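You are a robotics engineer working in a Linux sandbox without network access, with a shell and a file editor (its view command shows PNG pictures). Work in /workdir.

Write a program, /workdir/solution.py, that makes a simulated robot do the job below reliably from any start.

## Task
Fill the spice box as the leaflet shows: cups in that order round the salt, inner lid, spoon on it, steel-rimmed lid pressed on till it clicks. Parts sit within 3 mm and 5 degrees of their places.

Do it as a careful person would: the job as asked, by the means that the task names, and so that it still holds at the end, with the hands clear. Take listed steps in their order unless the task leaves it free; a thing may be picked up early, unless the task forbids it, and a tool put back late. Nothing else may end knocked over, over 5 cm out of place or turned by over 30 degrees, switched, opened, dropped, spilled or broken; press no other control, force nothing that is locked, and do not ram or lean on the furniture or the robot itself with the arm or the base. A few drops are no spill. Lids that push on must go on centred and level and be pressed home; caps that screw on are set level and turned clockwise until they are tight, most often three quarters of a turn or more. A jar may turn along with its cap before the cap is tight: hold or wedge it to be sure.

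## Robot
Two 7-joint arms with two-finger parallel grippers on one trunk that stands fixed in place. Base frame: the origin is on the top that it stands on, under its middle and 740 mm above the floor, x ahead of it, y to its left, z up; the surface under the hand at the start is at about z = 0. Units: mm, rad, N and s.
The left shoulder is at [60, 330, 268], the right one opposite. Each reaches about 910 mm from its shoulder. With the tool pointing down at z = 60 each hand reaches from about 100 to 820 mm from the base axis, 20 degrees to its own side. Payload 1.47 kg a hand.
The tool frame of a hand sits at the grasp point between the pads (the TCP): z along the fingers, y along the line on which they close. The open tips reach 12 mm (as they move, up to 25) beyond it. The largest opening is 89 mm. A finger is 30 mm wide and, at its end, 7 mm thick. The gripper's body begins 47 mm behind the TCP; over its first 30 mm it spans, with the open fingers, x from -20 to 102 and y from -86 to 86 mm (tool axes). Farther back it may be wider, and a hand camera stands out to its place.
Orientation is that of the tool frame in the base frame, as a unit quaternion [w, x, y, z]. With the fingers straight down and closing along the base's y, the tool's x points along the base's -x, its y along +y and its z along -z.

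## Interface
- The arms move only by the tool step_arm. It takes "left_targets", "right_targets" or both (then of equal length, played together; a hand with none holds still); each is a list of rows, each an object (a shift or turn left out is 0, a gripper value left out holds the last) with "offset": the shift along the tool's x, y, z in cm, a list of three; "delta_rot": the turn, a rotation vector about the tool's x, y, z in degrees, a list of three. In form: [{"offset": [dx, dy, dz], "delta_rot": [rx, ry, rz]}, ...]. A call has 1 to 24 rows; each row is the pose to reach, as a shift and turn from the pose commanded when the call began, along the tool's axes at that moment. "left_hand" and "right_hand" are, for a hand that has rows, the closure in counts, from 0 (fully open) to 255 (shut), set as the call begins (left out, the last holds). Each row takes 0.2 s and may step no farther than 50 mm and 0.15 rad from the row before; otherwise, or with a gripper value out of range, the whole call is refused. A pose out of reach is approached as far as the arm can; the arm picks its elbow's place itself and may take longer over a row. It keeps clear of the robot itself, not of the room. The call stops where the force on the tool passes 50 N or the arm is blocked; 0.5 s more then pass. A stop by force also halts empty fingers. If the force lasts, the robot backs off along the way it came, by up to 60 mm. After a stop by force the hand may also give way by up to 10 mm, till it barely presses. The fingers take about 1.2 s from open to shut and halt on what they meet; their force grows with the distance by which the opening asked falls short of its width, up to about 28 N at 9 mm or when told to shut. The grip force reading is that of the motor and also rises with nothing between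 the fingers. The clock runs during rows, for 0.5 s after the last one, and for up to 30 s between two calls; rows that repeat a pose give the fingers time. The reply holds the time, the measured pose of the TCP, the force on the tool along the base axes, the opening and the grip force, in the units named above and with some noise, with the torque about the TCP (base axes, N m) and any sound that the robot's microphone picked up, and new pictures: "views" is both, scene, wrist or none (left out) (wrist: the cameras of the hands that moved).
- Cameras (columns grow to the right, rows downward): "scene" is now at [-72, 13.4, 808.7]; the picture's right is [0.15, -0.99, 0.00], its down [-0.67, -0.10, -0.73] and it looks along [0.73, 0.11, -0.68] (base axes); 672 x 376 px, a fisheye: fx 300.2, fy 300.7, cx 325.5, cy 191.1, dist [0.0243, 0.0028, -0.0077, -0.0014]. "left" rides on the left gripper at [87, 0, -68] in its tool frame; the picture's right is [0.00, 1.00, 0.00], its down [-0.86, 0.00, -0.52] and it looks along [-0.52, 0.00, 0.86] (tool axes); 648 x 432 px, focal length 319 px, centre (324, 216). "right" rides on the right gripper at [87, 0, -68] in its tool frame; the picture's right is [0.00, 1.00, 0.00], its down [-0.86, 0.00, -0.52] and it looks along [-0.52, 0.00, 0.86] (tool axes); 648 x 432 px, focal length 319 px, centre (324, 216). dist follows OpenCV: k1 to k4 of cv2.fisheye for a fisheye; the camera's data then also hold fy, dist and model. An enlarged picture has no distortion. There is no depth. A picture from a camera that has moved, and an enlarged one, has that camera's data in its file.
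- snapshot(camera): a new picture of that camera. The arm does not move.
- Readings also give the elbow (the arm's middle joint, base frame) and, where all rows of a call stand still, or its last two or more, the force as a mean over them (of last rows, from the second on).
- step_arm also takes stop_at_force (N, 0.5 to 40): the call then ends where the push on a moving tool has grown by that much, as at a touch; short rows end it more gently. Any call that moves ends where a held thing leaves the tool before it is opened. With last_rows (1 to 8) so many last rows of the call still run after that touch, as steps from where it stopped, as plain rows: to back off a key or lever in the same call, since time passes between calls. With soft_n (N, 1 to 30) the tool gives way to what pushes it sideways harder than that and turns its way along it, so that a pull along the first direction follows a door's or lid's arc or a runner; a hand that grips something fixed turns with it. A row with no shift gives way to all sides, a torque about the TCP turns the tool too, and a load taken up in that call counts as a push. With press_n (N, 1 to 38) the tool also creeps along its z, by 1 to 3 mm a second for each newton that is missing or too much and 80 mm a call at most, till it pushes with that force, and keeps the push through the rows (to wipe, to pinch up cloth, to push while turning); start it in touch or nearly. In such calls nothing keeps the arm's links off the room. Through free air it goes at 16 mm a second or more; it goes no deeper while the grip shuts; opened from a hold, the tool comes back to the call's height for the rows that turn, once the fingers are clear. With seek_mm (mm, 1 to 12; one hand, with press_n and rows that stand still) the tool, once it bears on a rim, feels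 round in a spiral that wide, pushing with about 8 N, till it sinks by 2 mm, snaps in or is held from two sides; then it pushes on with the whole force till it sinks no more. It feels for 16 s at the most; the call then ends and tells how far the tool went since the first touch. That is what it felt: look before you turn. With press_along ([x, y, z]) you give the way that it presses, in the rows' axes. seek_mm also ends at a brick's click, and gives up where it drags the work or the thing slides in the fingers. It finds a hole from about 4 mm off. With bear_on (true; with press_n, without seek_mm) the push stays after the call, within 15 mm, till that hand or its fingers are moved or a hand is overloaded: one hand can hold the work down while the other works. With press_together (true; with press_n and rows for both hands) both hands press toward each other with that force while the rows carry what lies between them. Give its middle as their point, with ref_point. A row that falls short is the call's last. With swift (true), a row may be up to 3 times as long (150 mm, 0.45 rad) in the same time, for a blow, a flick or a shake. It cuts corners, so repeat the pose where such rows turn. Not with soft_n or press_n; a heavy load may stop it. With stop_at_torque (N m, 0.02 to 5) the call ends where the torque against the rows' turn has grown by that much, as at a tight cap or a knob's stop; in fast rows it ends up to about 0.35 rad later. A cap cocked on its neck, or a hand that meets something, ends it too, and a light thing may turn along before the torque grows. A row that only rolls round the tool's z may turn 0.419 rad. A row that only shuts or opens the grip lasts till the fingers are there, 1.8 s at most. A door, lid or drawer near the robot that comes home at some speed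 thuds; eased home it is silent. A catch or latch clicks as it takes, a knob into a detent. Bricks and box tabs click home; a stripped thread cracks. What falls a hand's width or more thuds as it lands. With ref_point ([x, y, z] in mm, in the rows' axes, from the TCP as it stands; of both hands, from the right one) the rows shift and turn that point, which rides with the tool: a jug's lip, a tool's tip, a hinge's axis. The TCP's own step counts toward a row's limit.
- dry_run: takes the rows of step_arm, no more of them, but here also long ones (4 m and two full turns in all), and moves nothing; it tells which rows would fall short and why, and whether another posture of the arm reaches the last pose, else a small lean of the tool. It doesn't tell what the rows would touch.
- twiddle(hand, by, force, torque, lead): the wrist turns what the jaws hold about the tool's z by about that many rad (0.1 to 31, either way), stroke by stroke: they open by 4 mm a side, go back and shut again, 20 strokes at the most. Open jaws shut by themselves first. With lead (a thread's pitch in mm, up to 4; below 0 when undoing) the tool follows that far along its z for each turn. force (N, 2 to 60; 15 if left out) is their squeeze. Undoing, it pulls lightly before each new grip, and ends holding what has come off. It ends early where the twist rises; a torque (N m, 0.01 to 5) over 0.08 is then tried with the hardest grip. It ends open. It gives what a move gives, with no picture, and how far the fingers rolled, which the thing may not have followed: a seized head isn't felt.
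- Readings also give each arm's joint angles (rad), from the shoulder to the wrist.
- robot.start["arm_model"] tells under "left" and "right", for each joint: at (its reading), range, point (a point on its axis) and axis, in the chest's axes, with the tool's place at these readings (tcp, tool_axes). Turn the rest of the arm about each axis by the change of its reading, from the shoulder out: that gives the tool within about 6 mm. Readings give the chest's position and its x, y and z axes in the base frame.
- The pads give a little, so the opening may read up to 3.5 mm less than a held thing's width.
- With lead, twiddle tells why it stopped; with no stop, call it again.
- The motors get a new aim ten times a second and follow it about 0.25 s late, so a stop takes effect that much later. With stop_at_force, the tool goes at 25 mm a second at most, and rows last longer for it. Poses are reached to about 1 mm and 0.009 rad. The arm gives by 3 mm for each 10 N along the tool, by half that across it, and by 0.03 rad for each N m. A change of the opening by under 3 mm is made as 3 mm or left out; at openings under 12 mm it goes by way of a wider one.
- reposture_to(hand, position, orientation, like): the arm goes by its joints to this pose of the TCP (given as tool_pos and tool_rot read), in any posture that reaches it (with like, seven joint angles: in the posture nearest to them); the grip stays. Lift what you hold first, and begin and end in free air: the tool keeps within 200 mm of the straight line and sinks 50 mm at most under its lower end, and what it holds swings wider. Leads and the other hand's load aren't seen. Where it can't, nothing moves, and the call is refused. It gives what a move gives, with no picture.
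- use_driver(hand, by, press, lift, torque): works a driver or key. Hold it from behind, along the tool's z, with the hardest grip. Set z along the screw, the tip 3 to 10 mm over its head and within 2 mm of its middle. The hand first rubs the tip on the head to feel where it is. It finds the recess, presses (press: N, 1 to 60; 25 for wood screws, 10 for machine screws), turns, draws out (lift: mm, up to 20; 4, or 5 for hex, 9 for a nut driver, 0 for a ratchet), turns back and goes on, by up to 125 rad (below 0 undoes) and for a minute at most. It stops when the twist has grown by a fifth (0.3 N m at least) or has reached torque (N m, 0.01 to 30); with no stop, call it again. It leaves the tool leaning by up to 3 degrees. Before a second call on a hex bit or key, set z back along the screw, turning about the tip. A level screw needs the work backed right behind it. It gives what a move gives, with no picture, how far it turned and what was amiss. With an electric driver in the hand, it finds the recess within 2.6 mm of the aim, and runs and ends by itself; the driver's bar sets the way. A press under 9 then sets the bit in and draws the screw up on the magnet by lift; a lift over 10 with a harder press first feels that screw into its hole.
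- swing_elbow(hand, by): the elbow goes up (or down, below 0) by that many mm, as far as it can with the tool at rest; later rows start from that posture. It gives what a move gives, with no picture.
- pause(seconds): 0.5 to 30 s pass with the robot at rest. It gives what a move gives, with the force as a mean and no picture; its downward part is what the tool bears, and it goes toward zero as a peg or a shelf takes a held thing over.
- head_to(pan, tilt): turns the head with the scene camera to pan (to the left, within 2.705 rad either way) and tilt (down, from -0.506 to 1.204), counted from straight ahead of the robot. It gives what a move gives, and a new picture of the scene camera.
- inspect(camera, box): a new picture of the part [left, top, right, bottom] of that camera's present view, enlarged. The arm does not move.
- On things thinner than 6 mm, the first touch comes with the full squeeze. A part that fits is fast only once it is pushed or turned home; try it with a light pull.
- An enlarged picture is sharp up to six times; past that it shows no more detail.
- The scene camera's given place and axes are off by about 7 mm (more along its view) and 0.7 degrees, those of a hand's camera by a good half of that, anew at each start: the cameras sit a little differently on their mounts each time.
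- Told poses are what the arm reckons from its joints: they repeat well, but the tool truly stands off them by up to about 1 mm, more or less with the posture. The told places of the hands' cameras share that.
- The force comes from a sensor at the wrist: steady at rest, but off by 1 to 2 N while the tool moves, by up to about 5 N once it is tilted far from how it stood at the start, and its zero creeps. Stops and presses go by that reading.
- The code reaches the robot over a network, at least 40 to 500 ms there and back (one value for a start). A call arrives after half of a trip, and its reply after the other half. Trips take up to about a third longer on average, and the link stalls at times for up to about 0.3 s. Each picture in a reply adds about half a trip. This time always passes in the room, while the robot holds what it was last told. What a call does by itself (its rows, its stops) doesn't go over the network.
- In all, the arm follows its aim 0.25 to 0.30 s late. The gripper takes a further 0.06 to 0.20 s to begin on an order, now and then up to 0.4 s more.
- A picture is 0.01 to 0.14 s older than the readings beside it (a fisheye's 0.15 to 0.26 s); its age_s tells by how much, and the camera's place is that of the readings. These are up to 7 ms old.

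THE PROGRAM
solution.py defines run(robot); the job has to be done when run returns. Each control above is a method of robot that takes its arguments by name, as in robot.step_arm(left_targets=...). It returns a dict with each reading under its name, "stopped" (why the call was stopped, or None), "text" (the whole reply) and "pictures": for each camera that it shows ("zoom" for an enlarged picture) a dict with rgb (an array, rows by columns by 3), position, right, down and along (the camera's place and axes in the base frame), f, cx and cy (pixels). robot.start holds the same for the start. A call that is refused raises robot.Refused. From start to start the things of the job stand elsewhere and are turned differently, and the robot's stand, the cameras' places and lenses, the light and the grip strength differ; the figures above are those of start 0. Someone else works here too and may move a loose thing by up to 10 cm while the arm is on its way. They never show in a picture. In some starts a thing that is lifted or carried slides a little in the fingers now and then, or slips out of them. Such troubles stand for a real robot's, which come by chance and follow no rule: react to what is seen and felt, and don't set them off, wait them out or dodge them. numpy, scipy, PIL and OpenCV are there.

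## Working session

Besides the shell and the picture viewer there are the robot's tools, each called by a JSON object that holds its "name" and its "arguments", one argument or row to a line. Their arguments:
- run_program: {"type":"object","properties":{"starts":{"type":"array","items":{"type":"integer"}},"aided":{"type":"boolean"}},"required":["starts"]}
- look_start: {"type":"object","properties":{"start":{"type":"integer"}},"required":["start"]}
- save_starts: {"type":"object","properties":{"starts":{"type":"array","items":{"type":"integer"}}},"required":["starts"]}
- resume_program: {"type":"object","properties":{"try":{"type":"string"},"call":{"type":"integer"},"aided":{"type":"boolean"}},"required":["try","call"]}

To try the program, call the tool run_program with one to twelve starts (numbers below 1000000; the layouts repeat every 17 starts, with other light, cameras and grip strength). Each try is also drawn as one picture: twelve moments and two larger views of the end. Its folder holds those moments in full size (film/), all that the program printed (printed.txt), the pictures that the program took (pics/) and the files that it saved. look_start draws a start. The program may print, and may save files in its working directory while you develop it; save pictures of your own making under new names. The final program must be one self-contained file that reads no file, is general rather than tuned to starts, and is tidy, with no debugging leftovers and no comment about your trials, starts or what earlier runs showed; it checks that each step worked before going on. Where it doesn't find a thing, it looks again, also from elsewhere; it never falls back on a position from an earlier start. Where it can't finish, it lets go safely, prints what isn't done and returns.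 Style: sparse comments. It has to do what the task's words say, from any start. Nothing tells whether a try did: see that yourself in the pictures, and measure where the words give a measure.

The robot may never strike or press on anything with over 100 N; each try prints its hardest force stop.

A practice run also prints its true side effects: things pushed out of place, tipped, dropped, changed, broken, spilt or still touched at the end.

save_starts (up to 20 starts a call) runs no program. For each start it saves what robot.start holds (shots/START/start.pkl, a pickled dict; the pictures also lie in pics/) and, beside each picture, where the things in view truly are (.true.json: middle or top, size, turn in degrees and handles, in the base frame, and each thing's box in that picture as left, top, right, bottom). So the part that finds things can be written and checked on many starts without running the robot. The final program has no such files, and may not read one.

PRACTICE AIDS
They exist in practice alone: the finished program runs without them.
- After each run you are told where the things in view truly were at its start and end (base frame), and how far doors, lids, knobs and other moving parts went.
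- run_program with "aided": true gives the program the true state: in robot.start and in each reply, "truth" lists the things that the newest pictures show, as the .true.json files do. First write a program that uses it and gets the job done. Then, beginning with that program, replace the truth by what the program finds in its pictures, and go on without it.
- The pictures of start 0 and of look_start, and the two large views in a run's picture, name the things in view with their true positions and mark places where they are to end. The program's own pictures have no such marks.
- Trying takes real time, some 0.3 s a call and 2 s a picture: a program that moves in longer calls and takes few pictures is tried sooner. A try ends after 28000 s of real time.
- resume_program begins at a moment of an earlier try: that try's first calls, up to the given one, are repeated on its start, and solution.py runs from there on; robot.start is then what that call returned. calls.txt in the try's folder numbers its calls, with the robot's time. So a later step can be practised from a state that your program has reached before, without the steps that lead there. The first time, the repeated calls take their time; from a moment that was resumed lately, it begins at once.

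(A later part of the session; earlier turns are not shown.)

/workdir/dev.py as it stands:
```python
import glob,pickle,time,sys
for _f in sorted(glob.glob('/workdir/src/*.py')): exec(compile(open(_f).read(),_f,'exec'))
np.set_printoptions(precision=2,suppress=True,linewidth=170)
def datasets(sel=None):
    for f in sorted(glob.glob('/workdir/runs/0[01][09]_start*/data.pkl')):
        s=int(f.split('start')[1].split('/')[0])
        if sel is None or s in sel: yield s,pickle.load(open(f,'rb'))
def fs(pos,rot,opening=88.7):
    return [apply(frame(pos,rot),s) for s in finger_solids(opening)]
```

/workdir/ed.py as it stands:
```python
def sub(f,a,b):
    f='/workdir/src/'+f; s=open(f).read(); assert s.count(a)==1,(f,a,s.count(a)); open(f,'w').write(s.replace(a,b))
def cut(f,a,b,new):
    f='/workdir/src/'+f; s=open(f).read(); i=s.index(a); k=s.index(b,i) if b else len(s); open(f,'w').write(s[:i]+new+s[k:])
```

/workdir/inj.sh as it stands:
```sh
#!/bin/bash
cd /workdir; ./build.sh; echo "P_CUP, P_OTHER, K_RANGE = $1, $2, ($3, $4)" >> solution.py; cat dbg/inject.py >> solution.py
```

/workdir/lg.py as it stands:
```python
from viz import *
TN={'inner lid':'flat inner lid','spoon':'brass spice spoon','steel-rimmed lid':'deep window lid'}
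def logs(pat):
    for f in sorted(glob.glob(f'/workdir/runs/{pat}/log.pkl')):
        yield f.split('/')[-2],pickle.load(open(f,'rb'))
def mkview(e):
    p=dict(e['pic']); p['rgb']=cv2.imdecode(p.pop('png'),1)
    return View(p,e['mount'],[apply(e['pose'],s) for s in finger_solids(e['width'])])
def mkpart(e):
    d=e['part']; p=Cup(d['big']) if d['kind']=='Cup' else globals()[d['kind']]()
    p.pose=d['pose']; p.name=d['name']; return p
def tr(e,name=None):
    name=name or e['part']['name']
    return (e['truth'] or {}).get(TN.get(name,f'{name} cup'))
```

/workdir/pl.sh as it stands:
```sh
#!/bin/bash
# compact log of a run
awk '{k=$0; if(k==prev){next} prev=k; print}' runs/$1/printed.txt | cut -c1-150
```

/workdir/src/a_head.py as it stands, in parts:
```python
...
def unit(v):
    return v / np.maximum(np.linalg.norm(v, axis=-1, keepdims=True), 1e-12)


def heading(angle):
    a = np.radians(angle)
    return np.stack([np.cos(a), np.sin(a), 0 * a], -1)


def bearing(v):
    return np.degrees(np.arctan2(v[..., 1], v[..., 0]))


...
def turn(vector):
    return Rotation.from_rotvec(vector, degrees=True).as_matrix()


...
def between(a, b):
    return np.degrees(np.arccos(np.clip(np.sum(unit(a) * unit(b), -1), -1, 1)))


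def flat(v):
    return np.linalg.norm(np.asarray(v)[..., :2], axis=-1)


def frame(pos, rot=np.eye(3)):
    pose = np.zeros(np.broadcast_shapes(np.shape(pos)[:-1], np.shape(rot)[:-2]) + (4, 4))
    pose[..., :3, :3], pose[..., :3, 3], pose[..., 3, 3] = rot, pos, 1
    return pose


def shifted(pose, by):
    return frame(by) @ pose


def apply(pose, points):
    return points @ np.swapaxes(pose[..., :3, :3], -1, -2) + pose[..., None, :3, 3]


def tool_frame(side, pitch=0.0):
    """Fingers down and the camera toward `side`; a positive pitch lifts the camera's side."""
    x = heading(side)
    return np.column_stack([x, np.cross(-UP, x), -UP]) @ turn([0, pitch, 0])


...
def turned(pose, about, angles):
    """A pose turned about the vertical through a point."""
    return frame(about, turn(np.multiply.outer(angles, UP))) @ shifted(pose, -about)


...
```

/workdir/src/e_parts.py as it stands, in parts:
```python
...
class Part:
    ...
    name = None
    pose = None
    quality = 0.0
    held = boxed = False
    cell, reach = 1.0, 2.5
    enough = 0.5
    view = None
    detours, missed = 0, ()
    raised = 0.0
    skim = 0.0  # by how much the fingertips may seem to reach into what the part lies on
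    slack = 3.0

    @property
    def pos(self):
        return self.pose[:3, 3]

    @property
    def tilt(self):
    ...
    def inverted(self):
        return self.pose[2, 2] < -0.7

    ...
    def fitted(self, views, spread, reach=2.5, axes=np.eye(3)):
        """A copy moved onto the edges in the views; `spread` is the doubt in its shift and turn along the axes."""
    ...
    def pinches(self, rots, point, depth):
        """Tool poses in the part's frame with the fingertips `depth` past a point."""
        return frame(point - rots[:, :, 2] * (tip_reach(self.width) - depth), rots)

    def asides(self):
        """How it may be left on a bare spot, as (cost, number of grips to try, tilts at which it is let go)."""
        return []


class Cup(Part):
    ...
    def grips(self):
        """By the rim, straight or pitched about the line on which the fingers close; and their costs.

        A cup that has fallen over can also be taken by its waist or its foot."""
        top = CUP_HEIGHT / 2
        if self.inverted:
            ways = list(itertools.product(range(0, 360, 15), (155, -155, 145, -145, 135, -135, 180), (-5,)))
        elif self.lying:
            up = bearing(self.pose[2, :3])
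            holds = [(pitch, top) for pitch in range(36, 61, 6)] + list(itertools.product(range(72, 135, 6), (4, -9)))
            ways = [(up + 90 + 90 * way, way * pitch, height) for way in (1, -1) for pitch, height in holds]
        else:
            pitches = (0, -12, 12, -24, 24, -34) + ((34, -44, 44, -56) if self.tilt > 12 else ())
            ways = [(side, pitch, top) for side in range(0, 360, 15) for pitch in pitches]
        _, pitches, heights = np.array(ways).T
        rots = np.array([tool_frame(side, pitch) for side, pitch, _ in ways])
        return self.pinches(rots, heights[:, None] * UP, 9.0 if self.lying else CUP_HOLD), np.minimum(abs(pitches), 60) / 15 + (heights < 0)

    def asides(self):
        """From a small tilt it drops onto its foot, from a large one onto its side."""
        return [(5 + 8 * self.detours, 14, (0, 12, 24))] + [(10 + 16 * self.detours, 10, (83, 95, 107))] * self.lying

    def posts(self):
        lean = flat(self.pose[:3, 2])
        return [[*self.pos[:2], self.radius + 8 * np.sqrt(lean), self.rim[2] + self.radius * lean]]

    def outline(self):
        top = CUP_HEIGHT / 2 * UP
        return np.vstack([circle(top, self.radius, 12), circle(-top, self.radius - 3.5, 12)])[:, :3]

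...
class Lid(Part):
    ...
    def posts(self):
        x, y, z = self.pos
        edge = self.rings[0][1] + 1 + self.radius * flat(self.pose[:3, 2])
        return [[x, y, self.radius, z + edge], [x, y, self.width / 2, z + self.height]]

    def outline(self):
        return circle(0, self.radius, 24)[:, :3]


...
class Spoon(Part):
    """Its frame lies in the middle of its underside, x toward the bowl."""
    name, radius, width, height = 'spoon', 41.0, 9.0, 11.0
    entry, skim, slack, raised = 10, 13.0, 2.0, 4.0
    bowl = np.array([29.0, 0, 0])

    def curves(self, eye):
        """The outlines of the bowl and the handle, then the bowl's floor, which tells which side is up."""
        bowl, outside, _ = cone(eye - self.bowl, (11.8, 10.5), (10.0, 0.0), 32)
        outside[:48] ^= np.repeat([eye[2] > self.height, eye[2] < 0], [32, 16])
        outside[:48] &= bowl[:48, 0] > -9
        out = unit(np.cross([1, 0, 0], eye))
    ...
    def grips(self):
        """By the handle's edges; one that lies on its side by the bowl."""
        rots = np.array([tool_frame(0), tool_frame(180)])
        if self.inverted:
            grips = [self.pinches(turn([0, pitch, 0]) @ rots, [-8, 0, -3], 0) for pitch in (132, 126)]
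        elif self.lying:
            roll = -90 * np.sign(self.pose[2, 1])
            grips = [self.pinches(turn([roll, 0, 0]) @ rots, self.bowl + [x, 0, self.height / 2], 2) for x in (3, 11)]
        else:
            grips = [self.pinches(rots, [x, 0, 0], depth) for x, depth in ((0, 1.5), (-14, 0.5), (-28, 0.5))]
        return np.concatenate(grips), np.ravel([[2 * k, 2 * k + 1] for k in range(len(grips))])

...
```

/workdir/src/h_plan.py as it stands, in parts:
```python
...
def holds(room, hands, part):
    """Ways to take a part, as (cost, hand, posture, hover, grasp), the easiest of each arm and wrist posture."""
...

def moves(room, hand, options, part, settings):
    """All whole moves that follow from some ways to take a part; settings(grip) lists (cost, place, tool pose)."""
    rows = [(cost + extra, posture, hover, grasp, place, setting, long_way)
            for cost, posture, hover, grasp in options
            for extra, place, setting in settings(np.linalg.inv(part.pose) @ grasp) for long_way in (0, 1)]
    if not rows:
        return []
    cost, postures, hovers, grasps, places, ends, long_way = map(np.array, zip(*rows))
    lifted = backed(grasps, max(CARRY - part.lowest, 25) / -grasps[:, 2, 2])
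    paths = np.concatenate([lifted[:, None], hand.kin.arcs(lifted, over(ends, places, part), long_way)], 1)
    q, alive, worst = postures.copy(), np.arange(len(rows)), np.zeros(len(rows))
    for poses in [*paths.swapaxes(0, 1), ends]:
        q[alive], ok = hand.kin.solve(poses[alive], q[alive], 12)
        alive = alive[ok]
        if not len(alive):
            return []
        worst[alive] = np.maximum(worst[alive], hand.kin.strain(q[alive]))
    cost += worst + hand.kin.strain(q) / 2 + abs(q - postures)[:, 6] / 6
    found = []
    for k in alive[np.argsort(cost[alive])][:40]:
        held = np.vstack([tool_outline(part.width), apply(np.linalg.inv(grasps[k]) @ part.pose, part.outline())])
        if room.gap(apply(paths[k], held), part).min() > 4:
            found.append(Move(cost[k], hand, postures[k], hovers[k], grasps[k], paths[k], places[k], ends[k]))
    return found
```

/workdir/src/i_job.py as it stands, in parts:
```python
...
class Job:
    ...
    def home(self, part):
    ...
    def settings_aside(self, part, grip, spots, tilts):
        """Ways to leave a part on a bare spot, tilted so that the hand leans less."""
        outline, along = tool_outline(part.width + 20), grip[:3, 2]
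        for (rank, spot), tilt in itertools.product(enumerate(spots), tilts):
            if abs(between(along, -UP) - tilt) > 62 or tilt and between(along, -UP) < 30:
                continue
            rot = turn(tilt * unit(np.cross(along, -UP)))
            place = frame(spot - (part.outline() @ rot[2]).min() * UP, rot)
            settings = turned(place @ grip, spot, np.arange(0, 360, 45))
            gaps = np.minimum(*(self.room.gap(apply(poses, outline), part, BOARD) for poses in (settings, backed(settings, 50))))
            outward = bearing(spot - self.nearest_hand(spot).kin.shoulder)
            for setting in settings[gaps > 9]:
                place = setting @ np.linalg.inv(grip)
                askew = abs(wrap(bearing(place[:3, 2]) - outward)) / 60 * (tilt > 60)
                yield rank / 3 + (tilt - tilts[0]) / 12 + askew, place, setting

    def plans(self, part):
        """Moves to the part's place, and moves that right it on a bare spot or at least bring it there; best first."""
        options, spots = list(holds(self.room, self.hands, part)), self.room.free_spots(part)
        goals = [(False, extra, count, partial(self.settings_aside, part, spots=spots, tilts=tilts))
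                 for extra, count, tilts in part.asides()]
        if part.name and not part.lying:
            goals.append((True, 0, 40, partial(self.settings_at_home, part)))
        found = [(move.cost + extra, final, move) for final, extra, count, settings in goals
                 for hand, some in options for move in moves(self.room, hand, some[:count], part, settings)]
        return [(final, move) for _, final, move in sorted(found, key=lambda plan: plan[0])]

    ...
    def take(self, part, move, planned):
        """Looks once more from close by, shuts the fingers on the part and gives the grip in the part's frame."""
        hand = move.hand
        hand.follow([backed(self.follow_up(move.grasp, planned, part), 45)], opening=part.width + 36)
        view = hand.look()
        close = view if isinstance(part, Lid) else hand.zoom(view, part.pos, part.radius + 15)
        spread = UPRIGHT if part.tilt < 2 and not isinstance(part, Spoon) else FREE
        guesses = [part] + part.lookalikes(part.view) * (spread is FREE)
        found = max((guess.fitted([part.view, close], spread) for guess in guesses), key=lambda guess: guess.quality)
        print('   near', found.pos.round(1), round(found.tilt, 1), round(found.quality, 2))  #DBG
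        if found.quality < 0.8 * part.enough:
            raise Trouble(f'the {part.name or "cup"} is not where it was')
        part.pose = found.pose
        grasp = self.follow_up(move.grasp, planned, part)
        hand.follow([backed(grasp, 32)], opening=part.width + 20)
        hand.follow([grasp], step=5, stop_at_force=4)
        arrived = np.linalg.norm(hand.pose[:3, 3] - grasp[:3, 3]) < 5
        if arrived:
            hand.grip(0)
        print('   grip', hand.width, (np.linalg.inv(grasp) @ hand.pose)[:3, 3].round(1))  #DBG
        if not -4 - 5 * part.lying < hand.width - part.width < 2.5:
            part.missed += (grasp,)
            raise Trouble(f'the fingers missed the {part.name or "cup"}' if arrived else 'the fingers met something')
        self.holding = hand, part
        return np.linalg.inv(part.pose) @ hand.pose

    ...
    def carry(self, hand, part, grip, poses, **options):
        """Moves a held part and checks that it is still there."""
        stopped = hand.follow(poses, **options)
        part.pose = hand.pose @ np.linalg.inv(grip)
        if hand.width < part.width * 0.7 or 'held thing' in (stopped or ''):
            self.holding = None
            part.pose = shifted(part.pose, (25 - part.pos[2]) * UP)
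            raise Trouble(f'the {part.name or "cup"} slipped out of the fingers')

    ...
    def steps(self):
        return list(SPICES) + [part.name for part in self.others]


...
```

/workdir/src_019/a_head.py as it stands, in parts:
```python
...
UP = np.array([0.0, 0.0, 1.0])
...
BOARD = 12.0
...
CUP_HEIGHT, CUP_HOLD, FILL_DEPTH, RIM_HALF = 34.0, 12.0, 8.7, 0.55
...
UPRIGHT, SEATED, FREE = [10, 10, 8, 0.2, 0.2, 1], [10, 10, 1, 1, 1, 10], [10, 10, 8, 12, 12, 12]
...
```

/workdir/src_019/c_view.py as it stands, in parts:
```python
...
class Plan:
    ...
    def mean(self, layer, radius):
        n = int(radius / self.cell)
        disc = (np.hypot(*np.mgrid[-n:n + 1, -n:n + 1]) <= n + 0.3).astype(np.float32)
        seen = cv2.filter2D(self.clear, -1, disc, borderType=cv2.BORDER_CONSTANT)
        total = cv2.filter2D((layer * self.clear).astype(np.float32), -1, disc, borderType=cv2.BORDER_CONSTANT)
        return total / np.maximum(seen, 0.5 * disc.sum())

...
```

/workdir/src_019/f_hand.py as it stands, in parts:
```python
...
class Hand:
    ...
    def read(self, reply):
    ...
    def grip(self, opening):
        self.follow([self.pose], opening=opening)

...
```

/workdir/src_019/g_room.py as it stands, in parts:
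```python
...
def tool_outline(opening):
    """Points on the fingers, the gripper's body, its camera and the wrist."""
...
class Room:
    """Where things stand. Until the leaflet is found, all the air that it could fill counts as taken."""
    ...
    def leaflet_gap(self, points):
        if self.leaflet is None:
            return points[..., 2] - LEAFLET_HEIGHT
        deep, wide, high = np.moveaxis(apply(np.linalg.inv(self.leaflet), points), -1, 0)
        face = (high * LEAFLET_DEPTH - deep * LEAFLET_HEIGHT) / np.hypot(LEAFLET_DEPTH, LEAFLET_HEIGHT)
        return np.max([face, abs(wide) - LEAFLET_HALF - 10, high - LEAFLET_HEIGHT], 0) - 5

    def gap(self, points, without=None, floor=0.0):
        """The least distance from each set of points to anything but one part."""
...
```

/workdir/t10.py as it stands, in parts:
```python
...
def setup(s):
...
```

```bash
cd /workdir && cat > t35.py <<'E'
from t33 import *
new=Spoon; G={}
for _f in sorted(glob.glob('/workdir/src_019/*.py')): exec(compile(open(_f).read(),_f,'exec'),G)
for r,e,t in B:
    if e['stack'][1]!='confirm': continue
    j=Job.__new__(Job); j.room=Room([]); j.room.box=e['box']; p=Spoon(); p.pose=j.home(p); o=G['Spoon'](); o.pose=p.pose
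    f=p.fitted([mkview(e)],SEATED); g=o.fitted([mkview(e)],SEATED); b=[x for n,x in e['truth'].items() if 'box' in n][0]['centre']
    print(r[:3],r[9:],'true off',np.array(t['centre'][:2])-b[:2]+[50.3,0],'box err',e['box'][:2]-b[:2],'new',(f.pos-p.pos)[:2],'old',(g.pos-p.pos)[:2],e['hand'])
E
python3 t35.py; cat t10.py;  ./pl.sh 019_start129 | tail -18 | head -8
```

```text
017 103 true off [0.3 0. ] box err [-0.1  -1.26] new [0.08 0.58] old [0.01 0.8 ] right
017 104 true off [-0.7 -1. ] box err [-0.88  0.23] new [-1.36 -0.32] old [-1.31 -0.77] right
017 111 true off [ 0.3 -1. ] box err [-0.25  0.24] new [-0.02 -0.  ] old [-0.12 -0.6 ] left
017 112 true off [-1.7 -1. ] box err [-0.81 -0.25] new [-1.55 -0.53] old [-1.45 -0.83] right
017 113 true off [-0.7 -1. ] box err [-0.72  0.15] new [-0.52 -0.17] old [-0.67 -0.76] right
017 114 true off [ 0.3 -2. ] box err [ 1.27 -1.5 ] new [ 0.52 -0.8 ] old [ 0.51 -1.22] right
017 116 true off [ 1.3 -1. ] box err [ 0.59 -0.07] new [ 1.39 -1.04] old [ 1.36 -1.49] right
017 118 true off [ 0.3 -2. ] box err [-0.64  0.54] new [ 0.49 -0.98] old [ 0.39 -1.43] right
018 102 true off [ 0.3 -2. ] box err [0.75 0.04] new [ 0.17 -0.92] old [ 0.01 -1.56] right
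018 103 true off [0.3 0. ] box err [-0.36 -0.53] new [-0.23  0.97] old [-0.27  0.76] right
018 112 true off [ 0.3 -1. ] box err [-0.18 -0.28] new [-0.48 -0.39] old [-0.49 -0.84] right
018 114 true off [ 1.3 -1. ] box err [ 1.05 -1.54] new [0.97 0.38] old [ 0.94 -0.09] right
018 115 true off [-0.7 -2. ] box err [-0.52 -1.02] new [-0.49 -1.15] old [-0.49 -1.6 ] right
018 116 true off [ 0.3 -2. ] box err [ 0.24 -0.34] new [ 0.58 -1.64] old [ 0.57 -1.68] right
018 117 true off [-0.7  1. ] box err [-0.23 -0.16] new [-0.16  1.08] old [-0.23  0.72] left
019 120 true off [1.3 0. ] box err [ 0.56 -1.23] new [0.75 0.37] old [ 0.72 -0.01] right
019 121 true off [-0.7 -1. ] box err [-0.16  0.44] new [-0.69 -0.58] old [-0.83 -1.19] right
019 122 true off [-0.7 -1. ] box err [ 0.08 -0.48] new [-0.42 -0.33] old [-0.42 -0.66] right
from dev import *
import json
class R:
    Refused=RuntimeError
NAMES={'flat inner lid':InnerLid,'deep window lid':OuterLid,'brass spice spoon':Spoon}
def truth(s):
    T={}
    for c in ['scene','left','right']:
        for t in json.load(open(f'shots/{s}/pics/000_{c}.true.json'))['things']: T[t['name']]=t
    return T
def setup(s):
    r=R(); r.start=pickle.load(open(f'shots/{s}/start.pkl','rb')); j=Job(r); T=truth(s)
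    b=T['round spice box']['centre']; j.room.box=np.array([b[0],b[1],12,0.]); l=T['spice box leaflet']['centre']; j.room.leaflet=frame([l[0]-96,l[1],0])
    by=T['blue work board']['centre'][1]
    j.room.free=np.array([[x,y,12] for x in range(245,500,20) for y in np.arange(by-385,by+385,20)],float)
    for n,t in T.items():
        c=np.array(t['centre'],float)
        if n in NAMES:
            p=[o for o in j.others if isinstance(o,NAMES[n])][0]; p.pose=frame([c[0],c[1],20 if 'spoon' in n else 12],turn(-90*UP))
        elif 'cup' in n:
            p=Cup('salt' in n); p.name=n[:-4]; d=180 if c[0]<200 else 0 if c[0]>540 else 90*np.sign(c[1]-by)
            if t['tilt']>60: d=175 if c[1]>0 else -85
            p.pose=frame(c,turn(t['tilt']*heading(d+90))); j.cups.append(p)
    j.room.parts=j.cups+[o for o in j.others if o.pose is not None]
    return j
if __name__=='__main__':
  for s in map(int,sys.argv[1:]):
    j=setup(s); P={p.name:p for p in j.room.parts}
    for n in j.steps():
        if n not in P: print(s,n,'unknown'); continue
        t=time.time(); p=P[n]
        m=next(iter(j.plans(p)),None)
        r=min(flat(p.pos-h.kin.shoulder) for h in j.hands)
        if m is None: print(s,n,'NONE',p.pos,r)
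        elif m[1].cost>6 or not m[0]:
            f,m=m; print(s,n[:6],f'r{r:.0f} t{p.tilt:.0f}',f,m.hand.name,round(m.cost,1),'side',round(float(wrap(side_of(m.grasp)-bearing(p.pos-m.hand.kin.shoulder)))),'lean',round(between(m.grasp[:3,2],-UP)),m.posture.round(1),round(time.time()-t,1))
        p.pose=j.home(p); j.placed.append(p)
   see chilli powder [225.5  23.7  25.2] 79.0 0.33
   see chilli powder [293.9  -2.7  31.6] 0.0 0.85
      colour [ 0.07  0.17  4.91 -3.06] 309 [ 0. 19.]
   see chilli powder [128.7 -17.1  19.2] 83.0 0.78
Trying again: no way to take the chilli powder
   see chilli powder [128.7 -17.1  19.2] 82.9 0.81
Trying again: no way to take the chilli powder
   see chilli powder [128.7 -17.2  19.1] 82.9 0.81
```

```bash
cd /workdir && cat > t36.py <<'E'
from t10 import *
from multiprocessing import Pool
cv2.setNumThreads(1)
def one(seed):
    rng=np.random.default_rng(seed); s=int(rng.integers(17)); j=setup(s); P={p.name:p for p in j.room.parts}
    k=int(rng.integers(9)); names=j.steps()
    if any(n not in P for n in names[:9]): return None
    for m in names[:k]: P[m].pose=j.home(P[m]); j.placed.append(P[m])
    p=P[names[k]]; by=j.room.box[1]
    for _ in range(50):
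        at=p.pos+rng.uniform(0,.6)*(j.room.box[:3]-p.pos)+rng.normal(0,45,3)
        floor=12 if 200<at[0]<540 and abs(at[1]-by)<430 else 0
        kind=rng.choice([84,84,180,0]); rot=turn(kind*heading(rng.uniform(0,360)))
        pose=frame(np.r_[at[:2],floor-(p.outline()@rot[2]).min()],rot)
        pts=apply(pose,p.outline()); pts[:,2]=25
        if j.room.gap(pts,p,-99)>0 and flat(at-j.room.box[:3])>125 and at[0]>50: break
    p.pose=pose; t=time.time(); plans=j.plans(p); nh=sum(len(o) for _,o in holds(j.room,j.hands,p))
    near=sorted([(flat(p.pos-q[:3])-q[2],n) for n,q in zip(['armL','armR','mast'],np.array(j.room.fixed))]+[(flat(p.pos-j.room.box[:3])-106,'box')]+[(flat(p.pos-np.array(o.posts()[0][:3]))-o.posts()[0][2],o.name[:5]) for o in j.room.parts if o is not p]+[(j.room.leaflet_gap(p.pos[None])[0],'leaf')])[:2]
    return seed,s,p.name[:5],p.pos[:2].round(0),int(kind),round(float(bearing(rot[:,2]))),nh,len(plans),plans and round(plans[0][1].cost,1),[(round(d),n) for d,n in near],round(time.time()-t,1)
if __name__=='__main__':
    with Pool(2) as Pl: R=[r for r in Pl.map(one,range(int(sys.argv[1]))) if r]
    for r in R:
        if not r[7]: print(*r)
    for kind in (0,84,180): print(kind,sum(r[4]==kind for r in R),'none',sum(r[4]==kind and not r[7] for r in R),'t',np.mean([r[-1] for r in R if r[4]==kind]))
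E
OMP_NUM_THREADS=1 python3 t36.py 300
```

```text
5 11 red l [241. -70.] 84 57 0 0 [] [(21, 'box'), (38, 'urad ')] 0.0
8 12 chill [258.  63.] 84 3 0 0 [] [(34, 'box'), (52, 'urad ')] 0.0
19 10 musta [330. 146.] 180 67 82 0 [] [(4, 'inner'), (91, 'box')] 0.2
28 11 red l [201. -13.] 180 -83 213 0 [] [(89, 'box'), (106, 'urad ')] 0.3
67 13 musta [187.  -2.] 180 21 59 0 [] [(54, 'box'), (83, 'urad ')] 0.2
72 16 red l [326. 320.] 180 116 200 0 [] [(58, 'inner'), (193, 'leaf')] 0.3
78 12 musta [280.  70.] 84 47 0 0 [] [(28, 'box'), (51, 'urad ')] 0.0
83 12 chill [181.  31.] 84 -130 0 0 [] [(26, 'red l'), (72, 'box')] 0.0
90 11 musta [222.  34.] 180 162 224 0 [] [(62, 'red l'), (108, 'inner')] 0.3
94 0 chill [243.  62.] 84 -159 0 0 [] [(42, 'box'), (59, 'urad ')] 0.0
112 3 urad  [ 215. -334.] 84 -154 0 0 [] [(48, 'turme'), (99, 'armR')] 0.0
115 10 carda [480. -59.] 84 -80 0 0 [] [(34, 'box'), (51, 'turme')] 0.0
141 6 carda [ 453. -177.] 180 55 63 0 [] [(43, 'box'), (60, 'coria')] 0.2
143 15 musta [266. 154.] 84 49 0 0 [] [(22, 'box'), (40, 'urad ')] 0.0
176 3 cumin [461.  21.] 180 25 178 0 [] [(65, 'box'), (82, 'musta')] 0.2
184 6 salt [333. 202.] 180 51 56 0 [] [(-11, 'inner'), (132, 'red l')] 0.2
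193 10 turme [151. -47.] 180 -83 145 0 [] [(83, 'box'), (96, 'mast')] 0.2
209 11 chill [265.  20.] 180 70 227 0 [] [(74, 'inner'), (79, 'box')] 0.3
212 0 coria [ 350. -238.] 180 -92 202 0 [] [(58, 'steel'), (82, 'box')] 0.3
214 0 salt [359. 243.] 180 77 45 0 [] [(-21, 'inner'), (133, 'red l')] 0.1
235 11 turme [ 207. -178.] 84 -113 0 0 [] [(30, 'box'), (92, 'urad ')] 0.0
242 12 salt [254. 110.] 180 150 210 0 [] [(76, 'box'), (78, 'red l')] 0.3
243 15 turme [ 297. -146.] 180 55 226 0 [] [(94, 'box'), (115, 'steel')] 0.3
257 12 carda [ 464. -102.] 84 69 0 0 [] [(29, 'box'), (55, 'coria')] 0.0
274 8 cumin [449. 101.] 180 -49 74 0 [] [(0, 'inner'), (80, 'box')] 0.2
280 6 cumin [492.  57.] 180 32 192 0 [] [(57, 'inner'), (58, 'leaf')] 0.3
287 15 red l [228. 148.] 84 61 0 0 [] [(43, 'box'), (60, 'urad ')] 0.0
289 11 red l [171. -73.] 180 -38 152 0 [] [(80, 'box'), (103, 'urad ')] 0.3
0 43 none 0 t 2.7651162790697676
84 100 none 11 t 3.11
180 45 none 17 t 0.6177777777777779
```

```bash
cd /workdir && python3 - <<'E'
from ed import *
cut('e_parts.py','''        """By the rim, straight or pitched''',"    def asides(self):\n        \"\"\"From a small",'''        """By the rim, straight or pitched about the line on which the fingers close; and their costs.

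        A cup that has fallen over can also be taken by its waist or its foot, or between its ends."""
        top, up = CUP_HEIGHT / 2, bearing(self.pose[2, :3])
        if self.inverted:
            ways = list(itertools.product(range(0, 360, 15), (155, -155, 145, -145, 135, -135, 180), (-5,)))
        elif self.lying:
            holds = [(pitch, top) for pitch in range(36, 61, 6)] + list(itertools.product(range(72, 135, 6), (4, -9)))
            ways = [(up + 90 + 90 * way, way * pitch, height) for way in (1, -1) for pitch, height in holds]
        else:
            pitches = (0, -12, 12, -24, 24, -34) + ((34, -44, 44, -56) if self.tilt > 12 else ())
            ways = [(side, pitch, top) for side in range(0, 360, 15) for pitch in pitches]
        _, pitches, heights = np.array(ways).T
        rots = np.array([tool_frame(side, pitch) for side, pitch, _ in ways])
        grips = self.pinches(rots, heights[:, None] * UP, 9.0 if self.lying else CUP_HOLD)
        costs = np.minimum(abs(pitches), 60) / 15 + (heights < 0)
        if self.lying and not self.inverted:
            ends = [(tool_frame(up + 180 + lean, 90) @ turn([0, 0, roll]), side) for lean in (0, -12, 12, -24, 24)
                    for roll in (90, -90) for side in (1, -1)]
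            rots = np.array([rot for rot, _ in ends])
            points = np.array([side * (self.radius - 13) * rot[:, 0] for rot, side in ends])
            grips, costs = np.r_[grips, self.pinches(rots, points, 4)], np.r_[costs, np.full(len(ends), 9)]
        return grips, costs

    def span(self, grip):
        return CUP_HEIGHT if abs(grip[2, 1]) > 0.7 else self.width

''')
sub('e_parts.py','''        return [(5 + 8 * self.detours, 14, (0, 12, 24))] + [(10 + 16 * self.detours, 10, (83, 95, 107))] * self.lying
''','''        ways = [(5 + 8 * self.detours, 14, (0, 12, 24)), (10 + 16 * self.detours, 10, (83, 95, 107)), (60, 6, (180,))]
        return ways[:1 + self.lying + self.inverted]
''')
sub('e_parts.py',"        return self.pose[2, 2] < -0.7","        return bool(self.pose[2, 2] < -0.7)")
sub('e_parts.py','''    def asides(self):
        """How it may''','''    def span(self, grip):
        return self.width

    def asides(self):
        """How it may''')
sub('i_job.py',"rot = turn(tilt * unit(np.cross(along, -UP)))","rot = turn(tilt * unit(np.cross(along + 0.01 * grip[:3, 0], -UP)))")
sub('i_job.py',"if abs(between(along, -UP) - tilt) > 62 or tilt and between(along, -UP) < 30:","if abs(between(along, -UP) - tilt) > (62 if abs(grip[2, 1]) < 0.7 else 45) or tilt and between(along, -UP) < 30:")
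sub('i_job.py',"for move in moves(self.room, hand, some[:count], part, settings)]","for move in moves(self.room, hand, some, count, part, settings)]")
cut('h_plan.py',"def moves(","    if not rows:",'''def moves(room, hand, options, count, part, settings):
    """Whole moves that follow from the first few useful ways to take a part; settings(grip) lists (cost, place, tool pose)."""
    paired = ((option, list(settings(np.linalg.inv(part.pose) @ option[3]))) for option in options)
    rows = [(cost + extra, posture, hover, grasp, place, setting, long_way)
            for (cost, posture, hover, grasp), ends in itertools.islice(filter(lambda pair: pair[1], paired), count)
            for extra, place, setting in ends for long_way in (0, 1)]
''')
sub('i_job.py',"        if not -4 - 5 * part.lying < hand.width - part.width < 2.5:","        grip = np.linalg.inv(part.pose) @ hand.pose\n        if not -4 - 5 * part.lying < hand.width - part.span(grip) < 3:")
sub('i_job.py',"        self.holding = hand, part\n        return np.linalg.inv(part.pose) @ hand.pose","        self.holding = hand, part\n        return grip")
sub('i_job.py',"if hand.width < part.width * 0.7 or","if hand.width < part.span(grip) * 0.7 or")
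E
OMP_NUM_THREADS=1 python3 t36.py 300
```

```text
0 43 none 0 t 3.0209302325581397
84 100 none 0 t 4.239000000000001
180 45 none 0 t 2.8133333333333335
```

```bash
cd /workdir && python3 - <<'E'
from ed import *
sub('i_job.py',"(62 if abs(grip[2, 1]) < 0.7 else 45)","62")
s=open('t36.py').read()
s=s.replace("    near=sorted(","""    chain=[]; pl=plans; pose0=p.pose
    while pl and len(chain)<6:
        final,m=pl[0]; g=np.linalg.inv(p.pose)@m.grasp
        chain.append(('F' if final else 'A%d'%round(between(m.place[:3,2],UP)))+('e' if abs(g[2,1])>.7 else '')+m.hand.name[0]+'/%d'%m.cost)
        if final: break
        ti=between(m.place[:3,2],UP); ti=0 if ti<40 else 84 if ti<130 else 180
        rot=turn(ti*heading(bearing(m.place[:3,2])+90)); p.pose=frame(np.r_[m.place[:2,3],12-(p.outline()@rot[2]).min()],rot); p.detours+=1; pl=j.plans(p)
    p.pose=pose0; plans=plans if chain and chain[-1][0]=='F' else []
    near=sorted(""").replace("plans and round(plans[0][1].cost,1)","chain").replace("        if not r[7]: print(*r)","        if not r[7] or len(r[8])>2+(r[4]==180): print(*r)")
open('t36.py','w').write(s)
E
OMP_NUM_THREADS=1 timeout 570 python3 t36.py 220
```

```text
5 11 red l [241. -70.] 84 0 12 80 ['A83el/11', 'A12r/6', 'Fl/1'] [(21, 'box'), (38, 'urad ')] 9.7
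8 12 chill [258.  63.] 84 0 16 80 ['A83er/12', 'A0r/5', 'Fr/1'] [(34, 'box'), (52, 'urad ')] 9.0
11 2 urad  [ 273. -329.] 84 0 109 119 ['A83r/10', 'A0r/7', 'Fr/2'] [(48, 'steel'), (64, 'spoon')] 9.7
56 6 carda [ 582. -134.] 84 0 41 79 ['A83r/7', 'A0r/5', 'Fr/1'] [(59, 'leaf'), (134, 'box')] 7.3
71 16 chill [ 216. -160.] 84 180 106 120 ['A83l/8', 'A0r/6', 'Fr/1'] [(60, 'box'), (119, 'coria')] 10.9
78 12 musta [280.  70.] 84 180 15 80 ['A83er/11', 'A0r/5', 'Fr/1'] [(28, 'box'), (51, 'urad ')] 9.0
83 12 chill [181.  31.] 84 180 18 80 ['A83er/10', 'A0r/5', 'Fr/1'] [(26, 'red l'), (72, 'box')] 10.3
87 10 coria [ 314. -182.] 84 180 32 80 ['A83l/8', 'A12r/6', 'Fr/1'] [(29, 'box'), (107, 'salt')] 10.5
91 12 chill [208. -43.] 84 180 19 80 ['A83r/6', 'A0r/6', 'Fr/1'] [(26, 'box'), (72, 'urad ')] 9.5
94 0 chill [243.  62.] 84 180 32 80 ['A83er/10', 'A0l/6', 'Fl/4'] [(42, 'box'), (59, 'urad ')] 11.7
112 3 urad  [ 215. -334.] 84 0 36 120 ['A83er/12', 'A0r/9', 'Fr/1'] [(48, 'turme'), (99, 'armR')] 8.1
115 10 carda [480. -59.] 84 0 25 80 ['A83er/11', 'A0l/7', 'Fr/1'] [(34, 'box'), (51, 'turme')] 9.8
117 2 red l [218. 315.] 84 0 126 120 ['A83l/7', 'A0l/9', 'Fl/3'] [(102, 'armL'), (137, 'inner')] 12.9
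128 12 coria [ 186. -293.] 84 180 107 133 ['A83r/8', 'A0r/5', 'Fr/1'] [(76, 'armR'), (147, 'spoon')] 10.9
133 8 cumin [470.  38.] 84 180 68 80 ['A83r/8', 'A0l/8', 'Fl/1'] [(51, 'box'), (66, 'inner')] 10.3
143 15 musta [266. 154.] 84 180 12 80 ['A83er/11', 'A12l/8', 'Fl/4'] [(22, 'box'), (40, 'urad ')] 10.3
166 15 carda [594. -47.] 84 0 76 80 ['A83l/5', 'A12l/7', 'Fr/1'] [(69, 'leaf'), (90, 'steel')] 8.1
182 13 urad  [ 274. -251.] 84 0 103 120 ['A83r/8', 'A0r/6', 'Fr/1'] [(46, 'turme'), (106, 'box')] 11.3
200 0 coria [ 285. -185.] 84 180 57 80 ['A83l/7', 'A12r/7', 'Fr/1'] [(40, 'box'), (118, 'salt')] 11.9
204 12 turme [ 175. -260.] 84 0 82 197 ['A83er/12', 'A0r/6', 'Fr/1'] [(78, 'armR'), (142, 'coria')] 12.9
211 2 turme [ 163. -222.] 84 0 92 119 ['A83r/8', 'A12r/7', 'Fr/1'] [(93, 'armR'), (95, 'coria')] 10.1
214 0 salt [359. 243.] 180 180 45 80 ['A180r/8', 'A95l/9', 'A12l/8', 'Fr/1'] [(-21, 'inner'), (133, 'red l')] 10.6
0 34 none 0 t 2.8176470588235287
84 71 none 0 t 8.022535211267606
180 31 none 0 t 10.438709677419356
```

```bash
cd /workdir && cat > t37.py <<'E'
from t10 import *
def show(j,p,tag):
    t=time.time(); pl=j.plans(p); f,m=pl[0] if pl else (None,None)
    print(tag,len(pl),m and (f,m.hand.name,round(m.cost,1),'lean',round(between(m.grasp[:3,2],-UP)),'tip z',apply(m.grasp,tool_outline(p.width+20))[:,2].min().round(1),'set lean',round(between(m.setting[:3,2],-UP)),'tilt',round(between(m.place[:3,2],UP)),'x down',m.place[2,0].round(1)),round(time.time()-t,1))
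for s in (0,3,6):
    j=setup(s); P={p.name:p for p in j.room.parts}
    for m in j.steps()[:9]: P[m].pose=j.home(P[m]); j.placed.append(P[m])
    p=P['inner lid']
    for r,t in ((125,25),(166,18),(100,29)):
        d=heading(65); p.pose=frame(j.room.box[:3]+r*d+98*np.sin(np.radians(t))*UP,turn(t*heading(155))); show(j,p,f'inner {t}')
    p.pose=j.home(p); j.placed.append(p); p=P['spoon']; at=p.pos*[1,1,0]+[30,30,12]
    for roll in (82,-82,180):
        for yaw in (-100,10,130):
            rot=turn(yaw*UP)@turn([0,-6,0])@turn([roll,0,0]); p.pose=frame(at-(p.outline()@rot[2]).min()*UP,rot); show(j,p,f'spoon {roll} {yaw}')
E
python3 t37.py
```

```text
inner 25 80 (True, 'right', np.float64(4.0), 'lean', 25, 'tip z', np.float64(47.6), 'set lean', 0, 'tilt', 0, 'x down', np.float64(0.0)) 0.7
inner 18 80 (True, 'left', np.float64(1.6), 'lean', 18, 'tip z', np.float64(39.5), 'set lean', 0, 'tilt', 0, 'x down', np.float64(0.0)) 0.7
inner 29 80 (True, 'right', np.float64(3.1), 'lean', 29, 'tip z', np.float64(51.9), 'set lean', 0, 'tilt', 0, 'x down', np.float64(0.0)) 0.7
spoon 82 -100 0 None 0.1
spoon 82 10 0 None 0.1
spoon 82 130 0 None 0.1
spoon -82 -100 0 None 0.1
spoon -82 10 0 None 0.1
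spoon -82 130 0 None 0.1
spoon 180 -100 40 (False, 'right', np.float64(5.0), 'lean', 42, 'tip z', np.float64(11.9), 'set lean', 60, 'tilt', 72, 'x down', np.float64(1.0)) 0.3
spoon 180 10 18 (False, 'right', np.float64(9.9), 'lean', 48, 'tip z', np.float64(10.7), 'set lean', 46, 'tilt', 80, 'x down', np.float64(1.0)) 0.1
spoon 180 130 38 (False, 'left', np.float64(7.8), 'lean', 48, 'tip z', np.float64(10.7), 'set lean', 46, 'tilt', 80, 'x down', np.float64(1.0)) 0.3
inner 25 80 (True, 'right', np.float64(3.9), 'lean', 25, 'tip z', np.float64(47.6), 'set lean', 0, 'tilt', 0, 'x down', np.float64(0.0)) 0.6
inner 18 80 (True, 'right', np.float64(1.7), 'lean', 18, 'tip z', np.float64(40.9), 'set lean', 0, 'tilt', 0, 'x down', np.float64(0.0)) 0.6
inner 29 80 (True, 'right', np.float64(3.0), 'lean', 29, 'tip z', np.float64(51.9), 'set lean', 0, 'tilt', 0, 'x down', np.float64(0.0)) 0.6
spoon 82 -100 0 None 0.1
spoon 82 10 0 None 0.1
spoon 82 130 0 None 0.1
spoon -82 -100 0 None 0.1
spoon -82 10 0 None 0.1
spoon -82 130 0 None 0.1
spoon 180 -100 40 (False, 'right', np.float64(5.0), 'lean', 42, 'tip z', np.float64(11.9), 'set lean', 60, 'tilt', 72, 'x down', np.float64(1.0)) 0.3
spoon 180 10 21 (False, 'right', np.float64(8.1), 'lean', 48, 'tip z', np.float64(10.7), 'set lean', 46, 'tilt', 80, 'x down', np.float64(1.0)) 0.1
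spoon 180 130 22 (False, 'left', np.float64(9.0), 'lean', 48, 'tip z', np.float64(10.7), 'set lean', 46, 'tilt', 80, 'x down', np.float64(1.0)) 0.3
inner 25 80 (True, 'right', np.float64(4.0), 'lean', 25, 'tip z', np.float64(47.6), 'set lean', 0, 'tilt', 0, 'x down', np.float64(0.0)) 0.7
inner 18 80 (True, 'left', np.float64(1.7), 'lean', 18, 'tip z', np.float64(39.5), 'set lean', 0, 'tilt', 0, 'x down', np.float64(0.0)) 0.7
inner 29 80 (True, 'right', np.float64(3.1), 'lean', 29, 'tip z', np.float64(51.9), 'set lean', 0, 'tilt', 0, 'x down', np.float64(0.0)) 0.7
spoon 82 -100 0 None 0.1
spoon 82 10 0 None 0.0
spoon 82 130 0 None 0.1
spoon -82 -100 0 None 0.1
spoon -82 10 0 None 0.0
spoon -82 130 0 None 0.1
spoon 180 -100 40 (False, 'right', np.float64(5.0), 'lean', 42, 'tip z', np.float64(11.9), 'set lean', 60, 'tilt', 72, 'x down', np.float64(1.0)) 0.3
spoon 180 10 17 (False, 'right', np.float64(10.9), 'lean', 48, 'tip z', np.float64(10.7), 'set lean', 46, 'tilt', 80, 'x down', np.float64(1.0)) 0.1
spoon 180 130 35 (False, 'left', np.float64(7.9), 'lean', 48, 'tip z', np.float64(10.7), 'set lean', 46, 'tilt', 80, 'x down', np.float64(1.0)) 0.3
```

```bash
cd /workdir && python3 - <<'E'
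from ed import *
sub('e_parts.py',"[-8, 0, -3], 0)","[-8, 0, -5], 0)")
sub('i_job.py','''            settings = turned(place @ grip, spot, np.arange(0, 360, 45))
''','''            lift = max(BOARD + 3.5 - apply(place @ grip, outline)[:, 2].min(), 0)
            if lift > part.drop:
                continue
            settings = turned(shifted(place, lift * UP) @ grip, spot, np.arange(0, 360, 45))
''')
sub('i_job.py',"yield rank / 3 + (tilt - tilts[0]) / 12 + askew, place, setting","yield rank / 3 + (tilt - tilts[0]) / 12 + askew + lift / 3, place, setting")
sub('e_parts.py',"    raised = 0.0\n","    raised, drop = 0.0, 0.0  # how far above a floor it may lie, and from how high it may be let go\n")
sub('e_parts.py',"    entry, skim, slack, raised = 10, 13.0, 2.0, 4.0","    entry, skim, slack, raised, drop = 10, 13.0, 2.0, 4.0, 12.0")
E
python3 t37.py | grep spoon | sed 's/np.float64//g' | head -9; ./inj.sh 0.15 1.0 1 7
```

```text
spoon 82 -100 40 (False, 'right', (3.9), 'lean', 10, 'tip z', (17.1), 'set lean', 32, 'tilt', 58, 'x down', (-0.0)) 0.4
spoon 82 10 40 (False, 'right', (7.6), 'lean', 10, 'tip z', (17.1), 'set lean', 32, 'tilt', 58, 'x down', (-0.0)) 0.3
spoon 82 130 40 (False, 'right', (5.8), 'lean', 10, 'tip z', (17.1), 'set lean', 32, 'tilt', 58, 'x down', (0.0)) 0.3
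spoon -82 -100 40 (False, 'right', (5.4), 'lean', 10, 'tip z', (17.1), 'set lean', 32, 'tilt', 58, 'x down', (-0.0)) 0.4
spoon -82 10 40 (False, 'right', (7.2), 'lean', 10, 'tip z', (17.1), 'set lean', 32, 'tilt', 58, 'x down', (-0.0)) 0.3
spoon -82 130 40 (False, 'right', (4.0), 'lean', 10, 'tip z', (17.1), 'set lean', 32, 'tilt', 58, 'x down', (-0.0)) 0.4
spoon 180 -100 40 (False, 'right', (5.0), 'lean', 42, 'tip z', (13.8), 'set lean', 60, 'tilt', 72, 'x down', (1.0)) 0.4
spoon 180 10 40 (False, 'right', (8.4), 'lean', 42, 'tip z', (13.8), 'set lean', 52, 'tilt', 80, 'x down', (1.0)) 0.2
spoon 180 130 37 (False, 'left', (7.6), 'lean', 42, 'tip z', (13.8), 'set lean', 52, 'tilt', 80, 'x down', (1.0)) 0.3
1656 solution.py
```

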